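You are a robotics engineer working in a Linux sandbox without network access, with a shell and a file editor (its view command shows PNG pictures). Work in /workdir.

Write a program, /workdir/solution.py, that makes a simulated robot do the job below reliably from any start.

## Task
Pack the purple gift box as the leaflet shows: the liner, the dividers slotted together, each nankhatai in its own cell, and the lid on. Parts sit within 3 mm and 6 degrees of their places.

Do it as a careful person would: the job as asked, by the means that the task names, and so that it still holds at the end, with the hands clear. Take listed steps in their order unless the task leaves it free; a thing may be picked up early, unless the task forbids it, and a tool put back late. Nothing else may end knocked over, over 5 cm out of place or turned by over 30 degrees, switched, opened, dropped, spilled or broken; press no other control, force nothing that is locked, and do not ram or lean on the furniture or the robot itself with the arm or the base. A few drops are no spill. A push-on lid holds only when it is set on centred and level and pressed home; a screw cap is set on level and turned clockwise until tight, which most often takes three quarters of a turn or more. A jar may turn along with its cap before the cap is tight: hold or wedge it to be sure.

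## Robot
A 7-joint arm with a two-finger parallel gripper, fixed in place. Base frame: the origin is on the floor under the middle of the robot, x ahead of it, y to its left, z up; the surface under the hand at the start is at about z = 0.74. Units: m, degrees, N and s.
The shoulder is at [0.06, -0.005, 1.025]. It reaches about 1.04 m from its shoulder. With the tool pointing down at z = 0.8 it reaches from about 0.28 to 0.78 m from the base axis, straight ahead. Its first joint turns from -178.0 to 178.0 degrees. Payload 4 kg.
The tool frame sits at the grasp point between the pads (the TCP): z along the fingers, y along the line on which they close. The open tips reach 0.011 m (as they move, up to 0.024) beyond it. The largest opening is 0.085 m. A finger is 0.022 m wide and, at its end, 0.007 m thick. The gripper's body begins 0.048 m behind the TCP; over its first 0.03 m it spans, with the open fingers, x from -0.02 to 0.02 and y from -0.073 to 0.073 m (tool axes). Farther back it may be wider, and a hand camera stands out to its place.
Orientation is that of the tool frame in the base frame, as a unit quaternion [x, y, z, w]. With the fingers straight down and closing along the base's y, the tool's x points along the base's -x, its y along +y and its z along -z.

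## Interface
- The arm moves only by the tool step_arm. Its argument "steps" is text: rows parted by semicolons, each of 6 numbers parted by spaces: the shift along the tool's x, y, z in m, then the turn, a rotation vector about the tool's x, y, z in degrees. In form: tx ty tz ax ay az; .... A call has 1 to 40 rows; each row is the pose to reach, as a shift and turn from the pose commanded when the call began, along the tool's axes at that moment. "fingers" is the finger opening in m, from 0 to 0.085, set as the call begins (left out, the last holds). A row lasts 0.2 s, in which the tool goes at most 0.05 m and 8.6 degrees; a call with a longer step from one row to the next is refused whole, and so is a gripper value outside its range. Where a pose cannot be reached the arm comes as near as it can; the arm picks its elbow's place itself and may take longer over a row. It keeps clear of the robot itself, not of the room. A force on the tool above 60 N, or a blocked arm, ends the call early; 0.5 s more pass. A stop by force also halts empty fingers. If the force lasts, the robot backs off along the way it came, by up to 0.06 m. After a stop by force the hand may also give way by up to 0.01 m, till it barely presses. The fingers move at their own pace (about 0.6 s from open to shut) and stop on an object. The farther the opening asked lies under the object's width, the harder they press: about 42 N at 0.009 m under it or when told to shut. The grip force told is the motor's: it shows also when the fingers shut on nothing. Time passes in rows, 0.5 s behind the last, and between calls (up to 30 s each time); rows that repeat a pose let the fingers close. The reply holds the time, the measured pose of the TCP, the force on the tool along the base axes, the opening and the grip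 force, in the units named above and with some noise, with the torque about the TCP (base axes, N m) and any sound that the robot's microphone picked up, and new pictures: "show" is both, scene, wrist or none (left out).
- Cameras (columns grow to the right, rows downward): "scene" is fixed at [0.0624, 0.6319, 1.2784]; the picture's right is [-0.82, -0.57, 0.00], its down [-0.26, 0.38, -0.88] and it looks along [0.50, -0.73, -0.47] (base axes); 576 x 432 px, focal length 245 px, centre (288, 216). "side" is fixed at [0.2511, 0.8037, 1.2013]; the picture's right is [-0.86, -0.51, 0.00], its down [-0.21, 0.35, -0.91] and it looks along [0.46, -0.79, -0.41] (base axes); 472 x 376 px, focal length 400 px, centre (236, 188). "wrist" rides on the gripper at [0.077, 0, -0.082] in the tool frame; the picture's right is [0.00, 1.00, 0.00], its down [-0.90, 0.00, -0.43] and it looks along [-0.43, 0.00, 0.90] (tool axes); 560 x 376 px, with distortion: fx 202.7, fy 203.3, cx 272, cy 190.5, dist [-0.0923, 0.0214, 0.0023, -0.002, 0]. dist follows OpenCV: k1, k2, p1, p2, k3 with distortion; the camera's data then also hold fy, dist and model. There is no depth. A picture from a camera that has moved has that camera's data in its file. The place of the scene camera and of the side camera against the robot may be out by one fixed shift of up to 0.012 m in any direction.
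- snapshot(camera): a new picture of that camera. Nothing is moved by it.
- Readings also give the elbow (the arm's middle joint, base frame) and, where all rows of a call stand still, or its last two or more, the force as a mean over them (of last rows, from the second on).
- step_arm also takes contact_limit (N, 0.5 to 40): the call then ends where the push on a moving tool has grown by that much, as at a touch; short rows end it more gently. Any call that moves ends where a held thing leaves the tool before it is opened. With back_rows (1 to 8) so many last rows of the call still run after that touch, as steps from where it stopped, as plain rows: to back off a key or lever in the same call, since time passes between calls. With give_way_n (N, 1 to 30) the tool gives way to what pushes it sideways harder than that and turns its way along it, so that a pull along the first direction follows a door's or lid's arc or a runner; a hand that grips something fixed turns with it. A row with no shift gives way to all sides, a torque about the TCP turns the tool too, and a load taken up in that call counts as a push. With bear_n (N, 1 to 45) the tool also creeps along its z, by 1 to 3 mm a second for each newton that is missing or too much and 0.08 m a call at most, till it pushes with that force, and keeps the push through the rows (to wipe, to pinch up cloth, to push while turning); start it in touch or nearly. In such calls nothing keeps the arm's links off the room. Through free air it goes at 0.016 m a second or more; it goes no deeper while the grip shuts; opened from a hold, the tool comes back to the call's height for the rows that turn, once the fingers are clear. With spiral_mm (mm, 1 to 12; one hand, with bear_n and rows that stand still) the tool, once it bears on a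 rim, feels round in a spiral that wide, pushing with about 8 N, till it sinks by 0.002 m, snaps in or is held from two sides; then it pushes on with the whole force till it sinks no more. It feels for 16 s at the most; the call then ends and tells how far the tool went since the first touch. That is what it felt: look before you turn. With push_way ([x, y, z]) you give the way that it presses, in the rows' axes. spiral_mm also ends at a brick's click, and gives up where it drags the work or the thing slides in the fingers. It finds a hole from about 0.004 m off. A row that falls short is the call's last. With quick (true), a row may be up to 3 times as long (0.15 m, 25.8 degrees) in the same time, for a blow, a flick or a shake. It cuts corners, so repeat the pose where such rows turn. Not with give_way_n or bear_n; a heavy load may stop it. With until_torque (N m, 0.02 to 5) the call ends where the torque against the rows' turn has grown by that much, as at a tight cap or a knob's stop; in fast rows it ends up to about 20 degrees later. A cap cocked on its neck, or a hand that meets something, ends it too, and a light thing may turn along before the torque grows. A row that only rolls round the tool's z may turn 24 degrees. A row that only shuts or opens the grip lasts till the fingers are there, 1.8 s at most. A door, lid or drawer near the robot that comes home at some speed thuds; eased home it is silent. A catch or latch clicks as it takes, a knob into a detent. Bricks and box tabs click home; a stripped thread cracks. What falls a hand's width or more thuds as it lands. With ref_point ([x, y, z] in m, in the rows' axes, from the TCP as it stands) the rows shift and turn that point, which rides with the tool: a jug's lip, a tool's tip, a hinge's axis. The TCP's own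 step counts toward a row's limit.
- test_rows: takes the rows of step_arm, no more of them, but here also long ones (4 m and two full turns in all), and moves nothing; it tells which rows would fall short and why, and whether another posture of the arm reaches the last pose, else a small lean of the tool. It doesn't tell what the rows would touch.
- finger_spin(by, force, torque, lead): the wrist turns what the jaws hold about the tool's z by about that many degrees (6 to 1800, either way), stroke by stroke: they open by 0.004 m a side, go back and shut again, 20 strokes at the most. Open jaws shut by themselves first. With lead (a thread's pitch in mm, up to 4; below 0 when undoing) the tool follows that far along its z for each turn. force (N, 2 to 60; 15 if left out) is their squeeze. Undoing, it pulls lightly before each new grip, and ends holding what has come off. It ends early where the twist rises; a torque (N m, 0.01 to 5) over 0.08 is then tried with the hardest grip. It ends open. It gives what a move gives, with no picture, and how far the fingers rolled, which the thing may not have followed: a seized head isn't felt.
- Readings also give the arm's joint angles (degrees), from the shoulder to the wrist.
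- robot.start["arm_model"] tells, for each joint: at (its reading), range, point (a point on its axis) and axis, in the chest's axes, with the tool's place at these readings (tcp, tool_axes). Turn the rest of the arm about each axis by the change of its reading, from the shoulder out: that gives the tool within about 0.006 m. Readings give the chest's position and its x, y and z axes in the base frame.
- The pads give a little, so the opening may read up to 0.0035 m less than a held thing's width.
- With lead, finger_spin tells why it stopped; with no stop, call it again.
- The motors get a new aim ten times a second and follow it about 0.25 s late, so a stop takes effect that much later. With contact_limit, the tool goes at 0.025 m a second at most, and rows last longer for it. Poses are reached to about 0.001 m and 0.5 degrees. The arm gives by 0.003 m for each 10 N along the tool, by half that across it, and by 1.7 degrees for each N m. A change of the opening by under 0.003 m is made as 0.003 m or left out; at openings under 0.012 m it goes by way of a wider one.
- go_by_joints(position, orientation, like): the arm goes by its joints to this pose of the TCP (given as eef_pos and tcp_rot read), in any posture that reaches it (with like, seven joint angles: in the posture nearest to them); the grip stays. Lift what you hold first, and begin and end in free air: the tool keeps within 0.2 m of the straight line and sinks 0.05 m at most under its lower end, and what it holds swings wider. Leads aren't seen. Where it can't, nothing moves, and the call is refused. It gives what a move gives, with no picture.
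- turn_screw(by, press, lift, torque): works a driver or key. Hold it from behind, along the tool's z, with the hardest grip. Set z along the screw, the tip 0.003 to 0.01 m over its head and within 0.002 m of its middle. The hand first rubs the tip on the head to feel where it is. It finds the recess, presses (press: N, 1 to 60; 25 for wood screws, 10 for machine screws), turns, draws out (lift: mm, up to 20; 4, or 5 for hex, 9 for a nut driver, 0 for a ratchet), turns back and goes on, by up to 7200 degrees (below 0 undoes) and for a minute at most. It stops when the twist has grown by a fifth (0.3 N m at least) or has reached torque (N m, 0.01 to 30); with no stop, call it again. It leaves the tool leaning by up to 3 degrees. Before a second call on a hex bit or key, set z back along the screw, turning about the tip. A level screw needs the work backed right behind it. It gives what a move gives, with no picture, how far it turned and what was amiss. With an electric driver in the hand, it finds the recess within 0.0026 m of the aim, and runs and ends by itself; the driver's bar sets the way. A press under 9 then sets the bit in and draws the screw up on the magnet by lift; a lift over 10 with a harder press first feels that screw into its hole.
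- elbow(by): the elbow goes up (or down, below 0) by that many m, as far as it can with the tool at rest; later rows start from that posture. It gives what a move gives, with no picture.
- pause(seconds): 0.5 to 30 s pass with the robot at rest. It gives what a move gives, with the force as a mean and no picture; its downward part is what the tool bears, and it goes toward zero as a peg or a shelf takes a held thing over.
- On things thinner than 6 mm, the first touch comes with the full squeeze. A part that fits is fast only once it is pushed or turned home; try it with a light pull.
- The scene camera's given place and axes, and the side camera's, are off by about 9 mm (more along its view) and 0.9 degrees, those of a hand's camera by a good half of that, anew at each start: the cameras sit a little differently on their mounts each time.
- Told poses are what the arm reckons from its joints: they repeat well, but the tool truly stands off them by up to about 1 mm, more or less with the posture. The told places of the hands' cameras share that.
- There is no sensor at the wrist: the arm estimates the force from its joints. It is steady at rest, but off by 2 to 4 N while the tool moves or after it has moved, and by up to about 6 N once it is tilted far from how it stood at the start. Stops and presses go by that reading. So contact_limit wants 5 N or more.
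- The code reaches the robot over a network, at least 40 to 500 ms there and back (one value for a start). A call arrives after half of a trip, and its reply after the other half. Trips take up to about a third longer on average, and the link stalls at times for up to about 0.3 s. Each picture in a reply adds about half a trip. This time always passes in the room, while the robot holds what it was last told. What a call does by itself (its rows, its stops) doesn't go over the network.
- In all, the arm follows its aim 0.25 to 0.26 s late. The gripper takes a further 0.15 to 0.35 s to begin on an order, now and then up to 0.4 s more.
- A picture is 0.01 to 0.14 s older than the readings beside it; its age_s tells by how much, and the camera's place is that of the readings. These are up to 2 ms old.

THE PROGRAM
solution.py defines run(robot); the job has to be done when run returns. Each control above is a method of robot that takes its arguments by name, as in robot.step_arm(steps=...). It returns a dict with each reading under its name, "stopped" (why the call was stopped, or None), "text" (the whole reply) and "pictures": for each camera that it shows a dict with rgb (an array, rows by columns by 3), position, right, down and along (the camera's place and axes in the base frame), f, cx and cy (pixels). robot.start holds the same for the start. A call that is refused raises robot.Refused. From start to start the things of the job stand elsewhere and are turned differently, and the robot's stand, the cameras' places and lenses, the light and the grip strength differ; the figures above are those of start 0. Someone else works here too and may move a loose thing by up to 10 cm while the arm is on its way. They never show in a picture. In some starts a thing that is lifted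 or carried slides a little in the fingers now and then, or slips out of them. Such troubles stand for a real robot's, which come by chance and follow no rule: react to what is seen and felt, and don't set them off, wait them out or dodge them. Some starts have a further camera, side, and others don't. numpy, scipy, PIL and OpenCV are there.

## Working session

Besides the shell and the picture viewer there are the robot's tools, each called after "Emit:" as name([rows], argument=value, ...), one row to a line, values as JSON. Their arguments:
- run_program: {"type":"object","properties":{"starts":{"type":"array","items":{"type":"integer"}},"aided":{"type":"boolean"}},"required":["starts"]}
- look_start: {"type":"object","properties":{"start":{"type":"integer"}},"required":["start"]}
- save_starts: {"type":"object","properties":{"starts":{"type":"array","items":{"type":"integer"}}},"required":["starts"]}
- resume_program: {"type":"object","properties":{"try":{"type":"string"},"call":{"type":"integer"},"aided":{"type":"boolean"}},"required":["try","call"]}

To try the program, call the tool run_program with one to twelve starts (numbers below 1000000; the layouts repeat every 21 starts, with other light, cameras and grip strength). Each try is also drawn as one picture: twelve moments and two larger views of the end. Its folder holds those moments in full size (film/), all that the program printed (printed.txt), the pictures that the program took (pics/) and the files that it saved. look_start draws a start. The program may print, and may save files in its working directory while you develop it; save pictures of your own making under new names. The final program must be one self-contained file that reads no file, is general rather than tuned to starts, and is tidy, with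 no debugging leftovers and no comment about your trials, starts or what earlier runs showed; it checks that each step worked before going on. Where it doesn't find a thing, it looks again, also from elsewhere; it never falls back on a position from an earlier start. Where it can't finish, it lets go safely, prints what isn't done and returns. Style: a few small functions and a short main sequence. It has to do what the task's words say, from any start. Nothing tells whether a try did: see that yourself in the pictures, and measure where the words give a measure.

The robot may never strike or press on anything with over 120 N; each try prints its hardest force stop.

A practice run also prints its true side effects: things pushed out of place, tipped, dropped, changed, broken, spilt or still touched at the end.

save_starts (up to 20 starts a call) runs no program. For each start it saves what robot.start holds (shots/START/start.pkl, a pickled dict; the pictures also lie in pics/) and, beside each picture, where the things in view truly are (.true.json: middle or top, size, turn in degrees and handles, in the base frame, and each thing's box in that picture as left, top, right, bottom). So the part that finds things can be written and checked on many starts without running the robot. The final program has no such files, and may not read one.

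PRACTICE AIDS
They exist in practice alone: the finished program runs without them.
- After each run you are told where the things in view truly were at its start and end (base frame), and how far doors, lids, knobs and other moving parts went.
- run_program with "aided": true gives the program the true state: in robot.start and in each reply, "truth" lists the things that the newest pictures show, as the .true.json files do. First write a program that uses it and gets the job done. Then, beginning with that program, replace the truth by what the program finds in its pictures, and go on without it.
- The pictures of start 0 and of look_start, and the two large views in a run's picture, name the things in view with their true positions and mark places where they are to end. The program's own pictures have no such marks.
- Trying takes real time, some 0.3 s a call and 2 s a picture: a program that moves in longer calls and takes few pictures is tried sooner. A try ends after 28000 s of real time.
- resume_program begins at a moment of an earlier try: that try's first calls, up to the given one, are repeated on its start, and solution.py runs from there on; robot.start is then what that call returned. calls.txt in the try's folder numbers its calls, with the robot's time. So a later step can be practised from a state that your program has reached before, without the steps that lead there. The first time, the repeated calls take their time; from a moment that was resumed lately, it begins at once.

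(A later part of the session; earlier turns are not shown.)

View /workdir/v/m_side0.png

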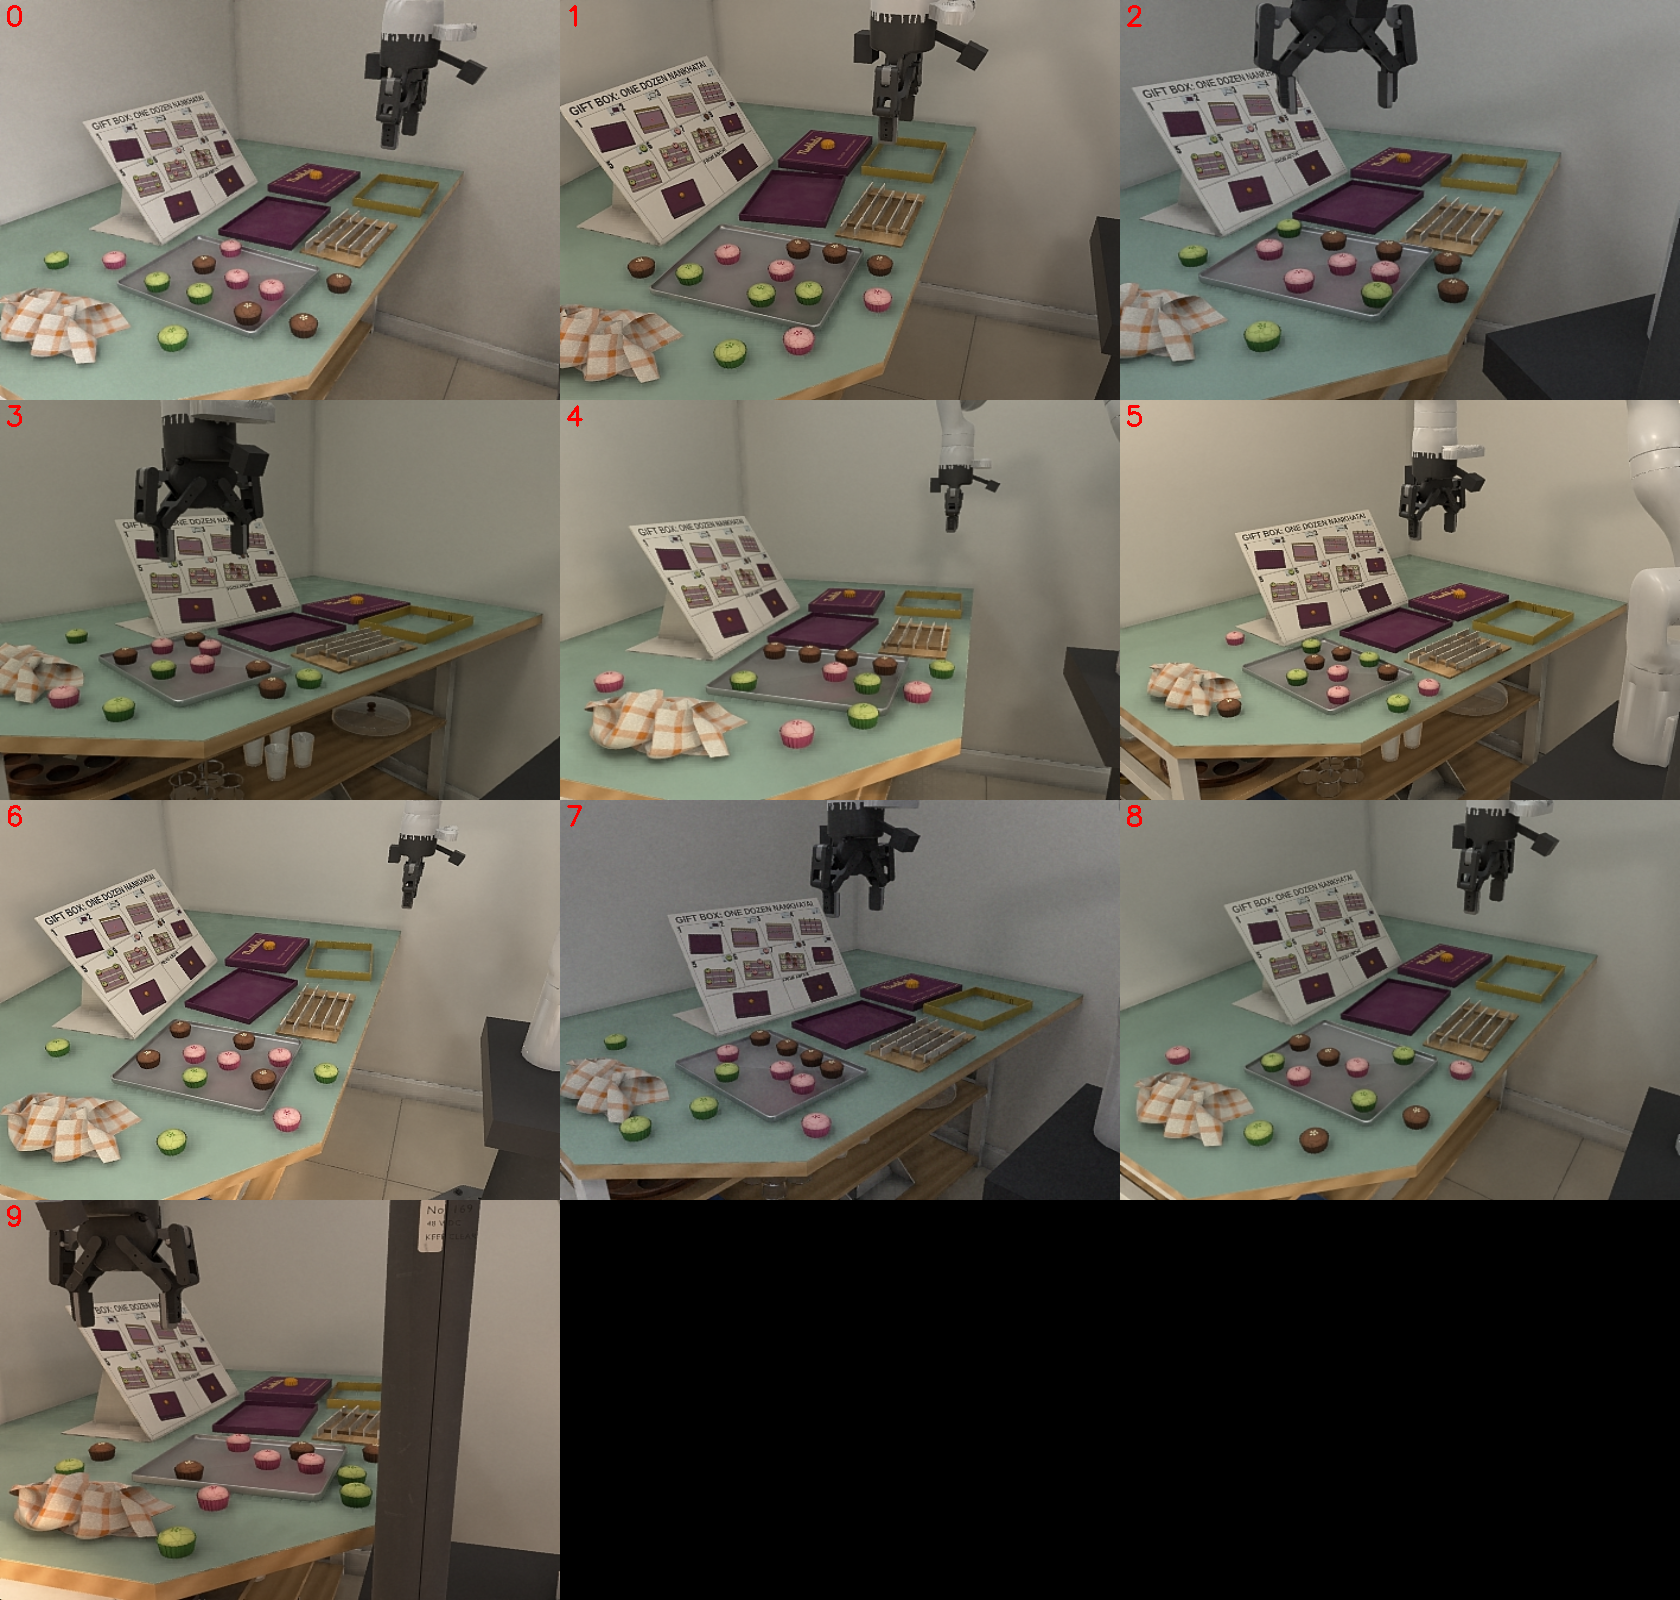

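View /workdir/v/m_wrist1.png

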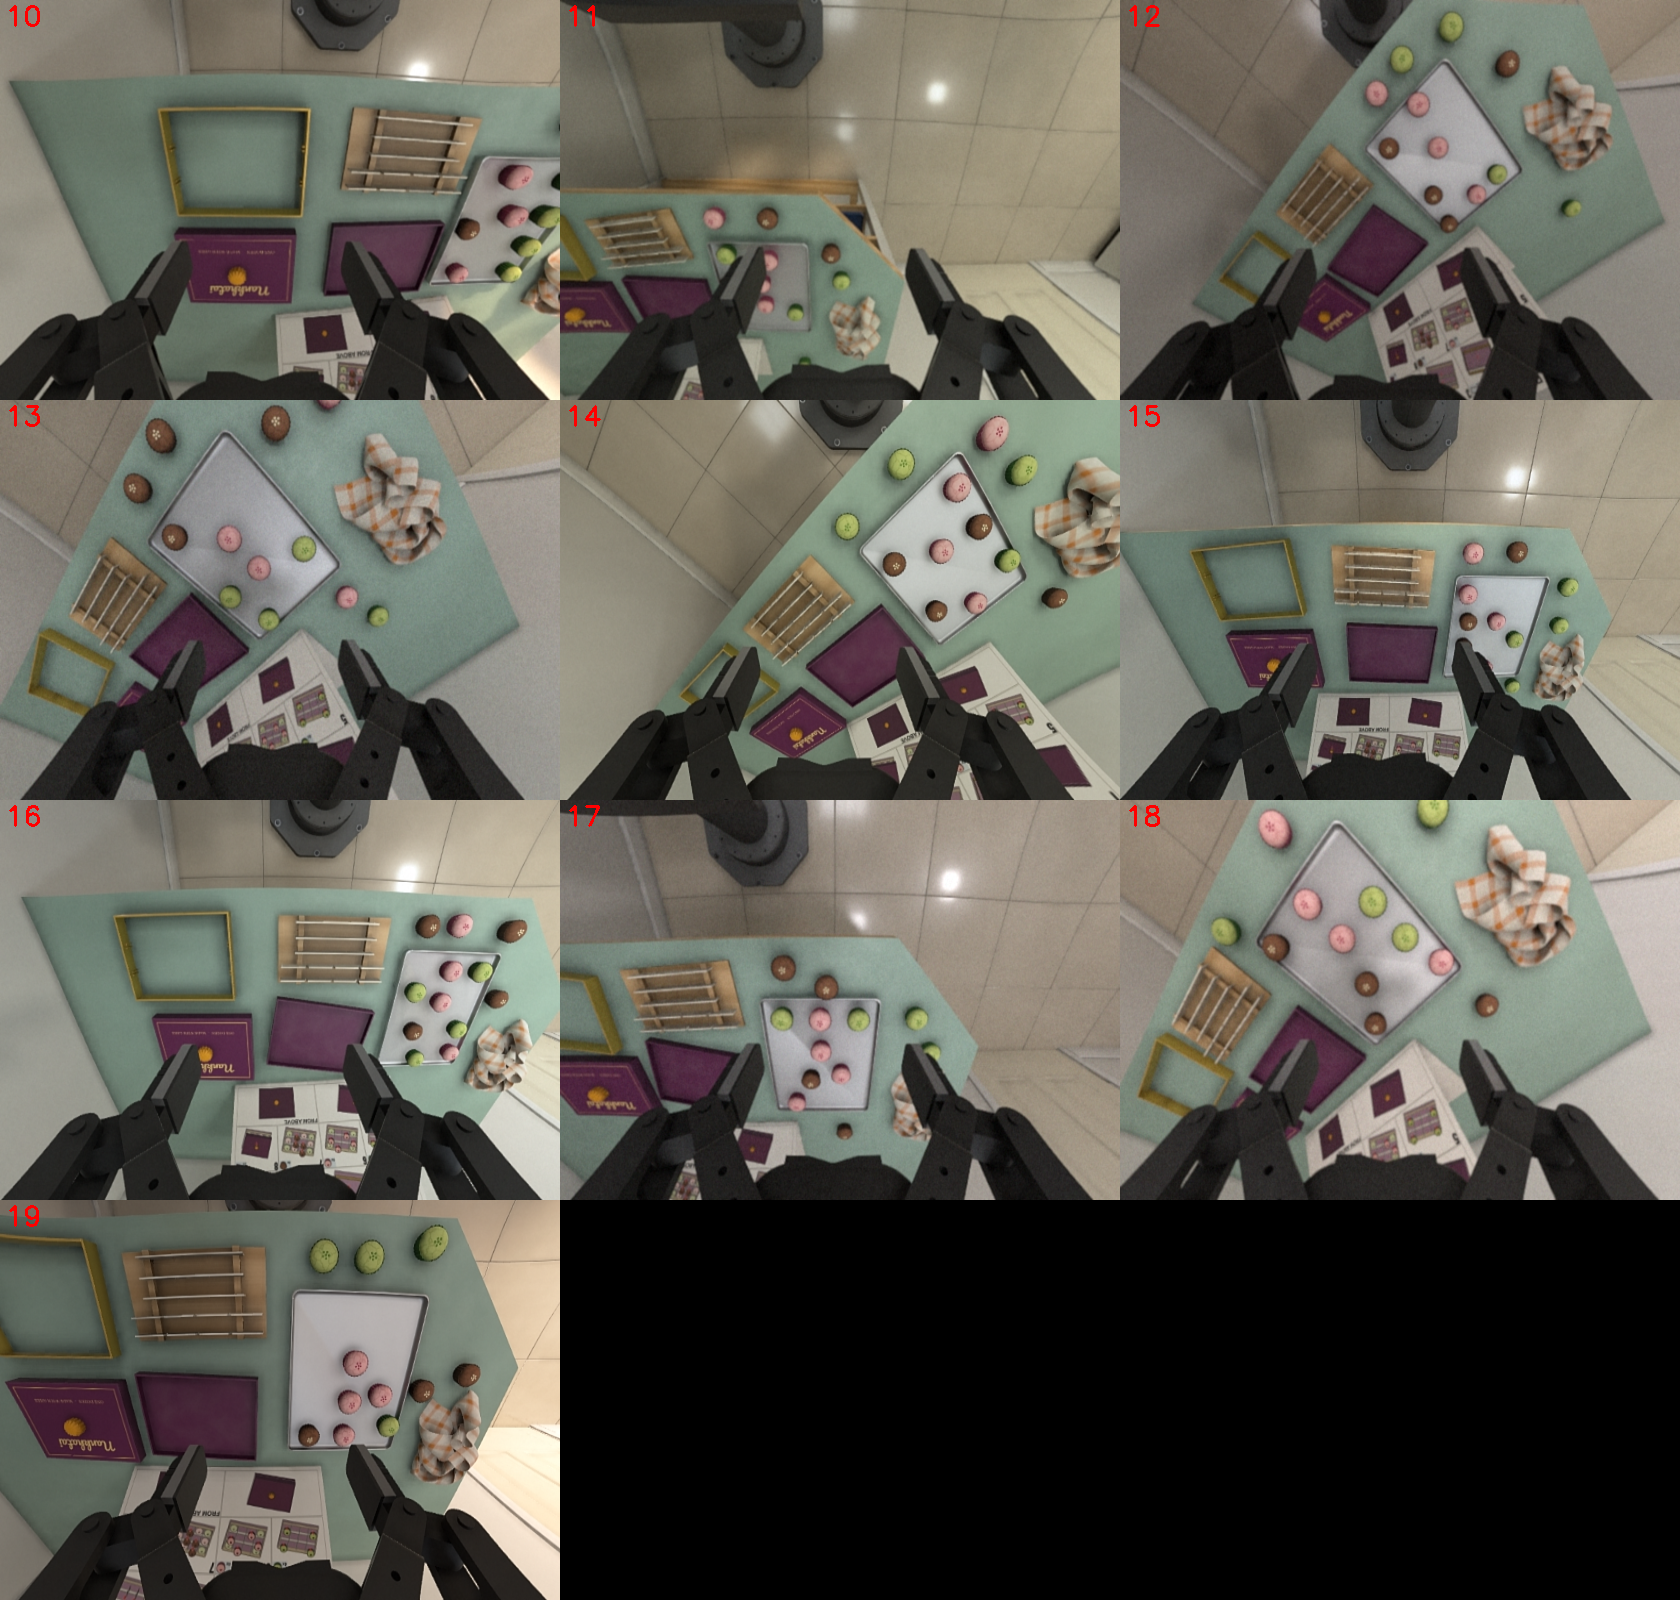

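```bash
cd /workdir; mkdir -p dev; cat > dev/lib0.py <<'E'
import numpy as np, cv2, pickle
from scipy.spatial.transform import Rotation as Rot
def Rz(d): return Rot.from_euler('z',d,degrees=True).as_matrix()
def tool(yaw,tilt=0,az=0):
    """tool x along heading yaw, fingers down, then leaned by tilt toward azimuth az"""
    R=Rz(yaw)@np.diag([1.,-1,-1])
    ax=Rz(az)@np.array([0,-1.,0])
    return Rot.from_rotvec(np.radians(tilt)*ax).as_matrix()@R
class Arm:
    def __init__(s,robot):
        s.r=robot; s.take(robot.start); s.cp,s.cR=s.p.copy(),s.R.copy(); s.log=[]
    def take(s,o):
        s.o=o; s.p=np.array(o['eef_pos']); s.R=Rot.from_quat(o['tcp_rot']).as_matrix(); return o
    def rows(s,p,R,v=0.045,w=8.,hold=0):
        d=s.cR.T@(np.array(p)-s.cp); a=Rot.from_matrix(s.cR.T@R).as_rotvec(degrees=True)
        n=int(max(1,np.ceil(np.linalg.norm(d)/v),np.ceil(np.linalg.norm(a)/w)))
        return [np.r_[d,a]*min(1,(i+1)/n) for i in range(n+hold)]
    def go(s,p,R,v=0.045,w=8.,hold=0,**k):
        rows=s.rows(p,R,v,w,hold)
        o=s.take(s.r.step_arm(steps=';'.join(' '.join('%.5f'%x for x in r) for r in rows),**k))
        s.cp,s.cR=np.array(p,float),R
        if o['stopped']: s.cp,s.cR=s.p.copy(),s.R.copy()
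        print('go',np.round(p,4),'err',np.round((s.p-p)*1000,1),round(np.degrees(Rot.from_matrix(R.T@s.R).magnitude()),2),o['joint angles'],o['stopped'],o['wrist_force'],o['finger_gap'],o['finger_force'])
        s.log.append(o)
        return o
    def joints(s,p,R,**k):
        o=s.take(s.r.go_by_joints(position=[float(x) for x in p],orientation=[float(x) for x in Rot.from_matrix(R).as_quat()],**k))
        s.cp,s.cR=np.array(p,float),R
        print(o['text']); return o
E
cat dev/lib0.py > solution.py; cat >> solution.py <<'E'
def run(robot):
    a=Arm(robot)
    print(robot.start.keys())
    print([t['name'] for t in robot.start.get('truth',[])])
    o=a.go([0.66,0.0,0.99],tool(180,45,0),show='wrist')
    print(o['text']); print({k:v for k,v in o['pictures']['wrist'].items() if k!='rgb'})
    a.go([0.80,0.05,0.93],tool(180,40,0),show='wrist')
    a.go([0.80,-0.07,0.93],tool(180,40,0),show='wrist')
    a.go([0.6,0.0,0.95],tool(180,0,0))
    a.go([0.63,0.0,0.80],tool(180,0,0),show='wrist')
    a.go([0.57,0.0,0.795],tool(180,0,0),show='wrist')
    a.go([0.6,-0.29,0.82],tool(180,0,0),show='wrist')
    a.go([0.6,-0.36,0.79],tool(180,0,0),show='wrist')
    o=a.go([0.68,-0.28,0.85],tool(180,0,0),show='wrist')
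    print(o.get('truth'))
    a.go([0.6,0.26,0.85],tool(180,0,0))
    a.go([0.584,0.26,0.80],tool(180,0,0),show='both')
    a.go([0.5,0.1,0.95],tool(180,0,0))
    a.go([0.5,0.1,0.95],tool(90,0,0))
    a.go([0.5,0.1,0.95],tool(0,0,0))
    a.go([0.66,0.0,0.80],tool(0,0,0),show='both')
    a.go([0.6,0.0,0.80],tool(0,-25,0),show='both')
    rows=a.rows([1.0,0.36,0.8],tool(20,50,20))
    print(robot.test_rows(steps=' '.join('%.4f'%x for x in rows[-1])))
    pickle.dump(a.log,open('log.pkl','wb'))
E
```

```text
(no output)
```

Emit:
run_program(starts=[0], aided=true)

```text
start 0: the program ran to its end; ended at 34 s after 17 calls; force stops 0; side effects: none; picture: runs/002_start0/film.png
truly, at the start (base frame, m): gift box middle [0.728, -0.001, 0.748], turned -85.0 degrees; gold liner middle [0.55, -0.29, 0.752], turned -87.0 degrees; long divider middle [0.608, -0.007, 0.755], turned -90.0 degrees; long divider middle [0.582, -0.007, 0.755], turned -90.0 degrees; short divider middle [0.556, -0.007, 0.755], turned -90.0 degrees; short divider middle [0.53, -0.006, 0.755], turned -90.0 degrees; short divider middle [0.504, -0.006, 0.755], turned -90.0 degrees; pistachio nankhatai middle [0.98, 0.367, 0.754], turned 56.0 degrees; pistachio nankhatai middle [0.677, 0.327, 0.758], turned 120.0 degrees; pistachio nankhatai middle [0.761, 0.335, 0.758], turned -176.0 degrees; pistachio nankhatai middle [0.639, 0.432, 0.754], turned -171.0 degrees; rose nankhatai middle [0.584, 0.26, 0.758], turned -90.0 degrees; rose nankhatai middle [0.652, 0.26, 0.758], turned -90.0 degrees; rose nankhatai middle [0.728, 0.173, 0.758], turned -35.0 degrees; rose nankhatai middle [0.889, 0.313, 0.754], turned -59.0 degrees; cocoa nankhatai middle [0.58, 0.334, 0.758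], turned 20.0 degrees
truly, at the end (base frame, m): gift box middle [0.728, -0.001, 0.748], turned -85.0 degrees; gold liner middle [0.55, -0.29, 0.752], turned -87.0 degrees; long divider middle [0.608, -0.007, 0.755], turned -90.0 degrees; long divider middle [0.582, -0.007, 0.755], turned -90.0 degrees; short divider middle [0.556, -0.007, 0.755], turned -90.0 degrees; short divider middle [0.53, -0.006, 0.755], turned -90.0 degrees; short divider middle [0.504, -0.006, 0.755], turned -90.0 degrees; pistachio nankhatai middle [0.98, 0.367, 0.754], turned 56.0 degrees; pistachio nankhatai middle [0.677, 0.327, 0.758], turned 120.0 degrees; pistachio nankhatai middle [0.761, 0.335, 0.758], turned -176.0 degrees; pistachio nankhatai middle [0.639, 0.432, 0.754], turned -171.0 degrees; rose nankhatai middle [0.584, 0.26, 0.758], turned -90.0 degrees; rose nankhatai middle [0.652, 0.26, 0.758], turned -90.0 degrees; rose nankhatai middle [0.728, 0.173, 0.758], turned -35.0 degrees; rose nankhatai middle [0.889, 0.313, 0.754], turned -59.0 degrees; cocoa nankhatai middle [0.58, 0.334, 0.758], turned 20.0 degrees
 at its end (1 is at the shoulder); short by 0.124 m and 17.0 degrees; no clear posture reaches the last pose from here)', 'truth': [{'name': 'gift box', 'centre': [0.728, -0.001, 0.748], 'size': [0.22, 0.168, 0.016], 'yaw': -85.0, 'tilt': 0, 'foot_top_z': [0.74, 0.756]}, {'name': 'gold liner', 'centre': [0.55, -0.29, 0.752], 'size': [0.213, 0.161, 0.024], 'yaw': -87.0, 'tilt': 0, 'foot_top_z': [0.74, 0.764]}, {'name': 'long divider', 'centre': [0.608, -0.007, 0.755], 'size': [0.205, 0.002, 0.018], 'yaw': -90.0, 'tilt': 0, 'foot_top_z': [0.746, 0.764]}, {'name': 'long divider', 'centre': [0.582, -0.007, 0.755], 'size': [0.205, 0.002, 0.018], 'yaw': -90.0, 'tilt':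 0, 'foot_top_z': [0.746, 0.764]}, {'name': 'short divider', 'centre': [0.556, -0.007, 0.755], 'size': [0.153, 0.002, 0.018], 'yaw': -90.0, 'tilt': 0, 'foot_top_z': [0.746, 0.764]}, {'name': 'short divider', 'centre': [0.53, -0.006, 0.755], 'size': [0.153, 0.002, 0.018], 'yaw': -90.0, 'tilt': 0, 'foot_top_z': [0.746, 0.764]}, {'name': 'short divider', 'centre': [0.504, -0.006, 0.755], 'size': [0.153, 0.002, 0.018], 'yaw': -90.0, 'tilt': 0, 'foot_top_z': [0.746, 0.764]}, {'name': 'pistachio nankhatai', 'centre': [0.98, 0.367, 0.754], 'size': [0.042, 0.042, 0.028], 'yaw': 56.0, 'tilt': 0, 'foot_top_z': [0.74, 0.768]}, {'name': 'pistachio nankhatai', 'centre': [0.677, 0.327, 0.758], 'size': [0.042, 0.042, 0.028], 'yaw': 120.0, 'tilt': 0, 'foot_top_z': [0.744, 0.772]}, {'name': 'pistachio nankhatai', 'centre': [0.761, 0.335, 0.758], 'size': [0.042, 0.042, 0.028], 'yaw': -176.0, 'tilt': 0, 'foot_top_z': [0.744, 0.772]}, {'name': 'pistachio nankhatai', 'centre': [0.639, 0.432, 0.754], 'size': [0.042, 0.042, 0.028], 'yaw': -171.0, 'tilt': 0, 'foot_top_z': [0.74, 0.768]}, {'name': 'rose nankhatai', 'centre': [0.584, 0.26, 0.758], 'size': [0.042, 0.042, 0.028], 'yaw': -90.0, 'tilt': 0, 'foot_top_z': [0.744, 0.772]}, {'name': 'rose nankhatai', 'centre': [0.652, 0.26, 0.758], 'size': [0.042, 0.042, 0.028], 'yaw': -90.0, 'tilt': 0, 'foot_top_z': [0.744, 0.772]}, {'name': 'rose nankhatai', 'centre': [0.728, 0.173, 0.758], 'size': [0.042, 0.042, 0.028], 'yaw': -35.0, 'tilt': 0, 'foot_top_z': [0.744, 0.772]}, {'name': 'rose nankhatai', 'centre': [0.889, 0.313, 0.754], 'size': [0.042, 0.042, 0.028], 'yaw': -59.0, 'tilt': 0, 'foot_top_z': [0.74, 0.768]}, {'name': 'cocoa nankhatai', 'centre': [0.58, 0.334, 0.758], 'size': [0.042, 0.042, 0.028], 'yaw': 20.0, 'tilt': 0, 'foot_top_z': [0.744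, 0.772]}], 'pictures': {}}
```

```bash
cd /workdir; ls runs/002_start0 runs/002_start0/pics; cut -c1-400 runs/002_start0/printed.txt; cat runs/002_start0/calls.txt | cut -c1-150
```

```text
runs/002_start0:
calls.txt
film
film.png
log.pkl
pics
printed.txt
solution.py

runs/002_start0/pics:
000_scene.json
000_scene.png
000_side.json
000_side.png
000_wrist.json
000_wrist.png
001_wrist.json
001_wrist.png
002_wrist.json
002_wrist.png
003_wrist.json
003_wrist.png
006_wrist.json
006_wrist.png
007_wrist.json
007_wrist.png
008_wrist.json
008_wrist.png
010_wrist.json
010_wrist.png
011_wrist.json
011_wrist.png
014_scene.json
014_scene.png
014_wrist.json
014_wrist.png
019_scene.json
019_scene.png
019_wrist.json
019_wrist.png
020_scene.json
020_scene.png
020_wrist.json
020_wrist.png
dict_keys(['stopped', 'text', 'time', 'eef_pos', 'tcp_rot', 'wrist_force', 'ft_torque', 'finger_gap', 'finger_force', 'joint angles', 'elbow', 'chest position', 'chest axes', 'truth', 'pictures', 'arm_model'])
['gift box', 'gold liner', 'long divider', 'long divider', 'short divider', 'short divider', 'short divider', 'pistachio nankhatai', 'pistachio nankhatai', 'pistachio nankhatai', 'pistachio nankhatai', 'rose nankhatai', 'rose nankhatai', 'rose nankhatai', 'rose nankhatai', 'cocoa nankhatai']
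go [0.66 0.   0.99] err [ 0.4  0.1 -0.8] 0.51 [-7.7, 21.1, -9.7, 110.7, 41.4, 4.9, 140.2] None [1.9, 1.4, -0.3] 0.0852 0.1
time: 2.0
eef_pos: [0.6604, 0.0001, 0.9892]
tcp_rot: [-0.001, 0.925, 0.002, 0.379]
wrist_force: [1.9, 1.4, -0.3]
ft_torque: [-0.06, 0.38, -0.34]
finger_gap: 0.0852
finger_force: 0.1
joint angles: [-7.7, 21.1, -9.7, 110.7, 41.4, 4.9, 140.2]
elbow: [0.2092, -0.0262, 1.4182]
joints allow a turn about the tool's z of: [360.0, -70.0]
chest position: [0.0, -0.0001, 1.0248]
chest axes: [[1.0, 0.0, 0.0], [0.0, 1.0, 0.0], [0.0, 0.0, 1.0]]
{'position': array([5.488e-01, 7.000e-04, 9.934e-01]), 'right': array([-0.0031,  1.    ,  0.0018]), 'down': array([ 3.399e-01, -6.000e-04,  9.405e-01]), 'along': array([ 0.9405,  0.0036, -0.3399]), 'f': 202.7, 'cx': 272.0, 'cy': 190.5, 'fy': 203.3, 'dist': array([-0.0923,  0.0214,  0.0023, -0.002 ,  0.    ]), 'model': 'radial', 'age_s': 0.03}
go [0.8  0.05 0.93] err [ 0.4 -0.2 -0.1] 0.12 [-4.0, 43.1, -16.1, 80.8, 40.2, 20.9, 142.8] None [0.5, 1.5, 0.2] 0.0852 0.0
go [ 0.8  -0.07  0.93] err [ 0.3  1.6 -0.4] 0.18 [-22.6, 45.5, -27.7, 80.1, 39.3, 21.0, 157.1] None [0.6, 0.8, -0.6] 0.0852 0.1
go [0.6  0.   0.95] err [ 0.5 -0.1 -0.2] 0.34 [-19.0, 40.4, -35.8, 73.7, 23.3, 72.9, 163.3] None [0.7, 1.3, -0.2] 0.0852 0.0
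go [0.63 0.   0.8 ] err [ 0.4 -0.2 -0.5] 0.36 [-16.1, 53.8, -31.2, 77.0, 29.8, 57.2, 159.6] None [-0.1, -0.2, -0.3] 0.0852 0.2
go [0.57  0.    0.795] err [ 0.  -1.1 -0.1] 0.41 [-18.7, 48.1, -31.2, 91.6, 30.9, 48.6, 155.5] None [1.8, -0.1, -1.6] 0.0852 0.1
go [ 0.6  -0.29  0.82] err [0.8 1.1 0. ] 0.41 [-52.9, 70.0, -68.4, 64.0, 62.3, 80.6, 175.3] None [1.2, -1.9, -0.8] 0.0852 0.0
go [ 0.6  -0.36  0.79] err [-0.6 33.7 14.8] 0.23 [-54.7, 87.1, -100.2, 59.1, 92.8, 100.3, 175.4] None [1.0, -0.4, 0.2] 0.0852 0.1
go [ 0.68 -0.28  0.85] err [-0.7 33.6 14. ] 0.32 [-38.6, 80.7, -98.6, 42.0, 90.2, 102.9, 175.7] None [1.0, 0.5, -1.0] 0.0852 0.0
[{'name': 'gift box', 'centre': [0.728, -0.001, 0.748], 'size': [0.22, 0.168, 0.016], 'yaw': -85.0, 'tilt': 0, 'foot_top_z': [0.74, 0.756]}, {'name': 'gold liner', 'centre': [0.55, -0.29, 0.752], 'size': [0.213, 0.161, 0.024], 'yaw': -87.0, 'tilt': 0, 'foot_top_z': [0.74, 0.764]}, {'name': 'long divider', 'centre': [0.608, -0.007, 0.755], 'size': [0.205, 0.002, 0.018], 'yaw': -90.0, 'tilt': 0, 'fo
go [0.6  0.26 0.85] err [ 1.9 33.6 14.3] 0.54 [3.9, 77.8, -92.9, 59.3, 80.8, 99.1, 115.5] None [1.6, -0.7, -2.2] 0.0852 0.1
go [0.584 0.26  0.8  ] err [ 1.9 32.5 14.2] 0.28 [1.7, 81.6, -91.4, 67.0, 82.8, 94.7, 110.7] None [0.9, 0.5, 0.5] 0.0852 0.0
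go [0.5  0.1  0.95] err [ 1.9 33.8 13.4] 0.32 [-23.0, 63.5, -99.3, 88.5, 63.2, 99.1, 110.0] None [-0.6, 0.4, -2.0] 0.0852 0.0
go [0.5  0.1  0.95] err [ 1.5 34.9 13.5] 0.3 [-23.5, 51.2, -82.8, 88.4, 50.9, 85.7, 29.0] None [0.8, -0.8, -0.8] 0.0852 0.0
go [0.5  0.1  0.95] err [ 1.  34.3 14.7] 0.26 [-19.2, 38.8, -62.2, 88.6, 35.1, 74.3, -47.8] None [1.7, 0.3, -0.8] 0.0852 0.0
go [0.66 0.   0.8 ] err [ 0.8 34.  13.3] 0.36 [-18.5, 62.8, -51.5, 66.9, 47.2, 71.1, -31.2] None [1.1, -0.3, -0.1] 0.0852 0.1
go [0.6 0.  0.8] err [ 1.2 33.1 13.8] 0.26 [-11.5, 71.8, -48.9, 45.5, 37.9, 100.0, -21.9] None [1.1, -2.1, -1.1] 0.0852 0.0
{'stopped': None, 'text': 'would fall short: row 1 (row 1: joint 4 at its end (1 is at the shoulder); short by 0.124 m and 17.0 degrees; no clear posture reaches the last pose from here)', 'would fall short': 'row 1 (row 1: joint 4 at its end (1 is at the shoulder); short by 0.124 m and 17.0 degrees; no clear posture reaches the last pose from here)', 'truth': [{'name': 'gift box', 'centre': [0.72
1 2.0 s step_arm
2 3.6 s step_arm
3 5.6 s step_arm
4 8.0 s step_arm
5 9.3 s step_arm
6 10.4 s step_arm
7 13.2 s step_arm
8 15.9 s step_arm
9 17.2 s step_arm
10 20.5 s step_arm
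11 21.4 s step_arm
12 24.0 s step_arm
13 27.0 s step_arm
14 30.0 s step_arm
15 31.8 s step_arm
16 34.0 s step_arm
17 34.1 s test_rows
```

```bash
cd /workdir; cat > dev/mont.py <<'E'
import cv2,sys,numpy as np
# usage: mont.py out cols scale files...
out,cols,sc=sys.argv[1],int(sys.argv[2]),float(sys.argv[3])
ims=[]
for f in sys.argv[4:]:
    rot=f.endswith(':r'); f=f[:-2] if rot else f
    im=cv2.imread(f)
    if rot: im=im[::-1,::-1]
    im=cv2.resize(im,None,fx=sc,fy=sc,interpolation=cv2.INTER_CUBIC if sc>1 else cv2.INTER_AREA); cv2.putText(im,f.split('/')[-1][:-4],(4,14),0,0.45,(0,0,255),1); ims.append(im)
H=max(i.shape[0] for i in ims);W=max(i.shape[1] for i in ims)
ims=[cv2.copyMakeBorder(i,0,H-i.shape[0],0,W-i.shape[1],0) for i in ims]
while len(ims)%cols: ims.append(np.zeros_like(ims[0]))
cv2.imwrite(out,np.vstack([np.hstack(ims[i:i+cols]) for i in range(0,len(ims),cols)]))
E
P=runs/002_start0/pics; python3 dev/mont.py v/a.png 1 2.2 $P/002_wrist.png:r $P/003_wrist.png:r;  python3 dev/mont.py v/b.png 2 1.6 $P/006_wrist.png $P/007_wrist.png $P/008_wrist.png $P/010_wrist.png $P/011_wrist.png $P/014_wrist.png; python3 -c "
import pickle;l=pickle.load(open('runs/002_start0/log.pkl','rb'));print(l[7]['text'])"
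```

```text
time: 15.9
eef_pos: [0.5994, -0.3263, 0.8048]
tcp_rot: [0.002, 1.0, 0.0, 0.0]
wrist_force: [1.0, -0.4, 0.2]
ft_torque: [0.18, 0.28, -0.13]
finger_gap: 0.0852
finger_force: 0.1
joint angles: [-54.7, 87.1, -100.2, 59.1, 92.8, 100.3, 175.4]
elbow: [0.2919, -0.3499, 1.0519]
out of reach, approached as far as the arm can: row 2 (row 2: joint 7 at its end (1 is at the shoulder); short by 0.037 m and 0.0 degrees)
joints allow a turn about the tool's z of: [350.0, 0.0]
chest position: [0.0, -0.0001, 1.0248]
chest axes: [[1.0, 0.0, 0.0], [0.0, 1.0, 0.0], [0.0, 0.0, 1.0]]
```

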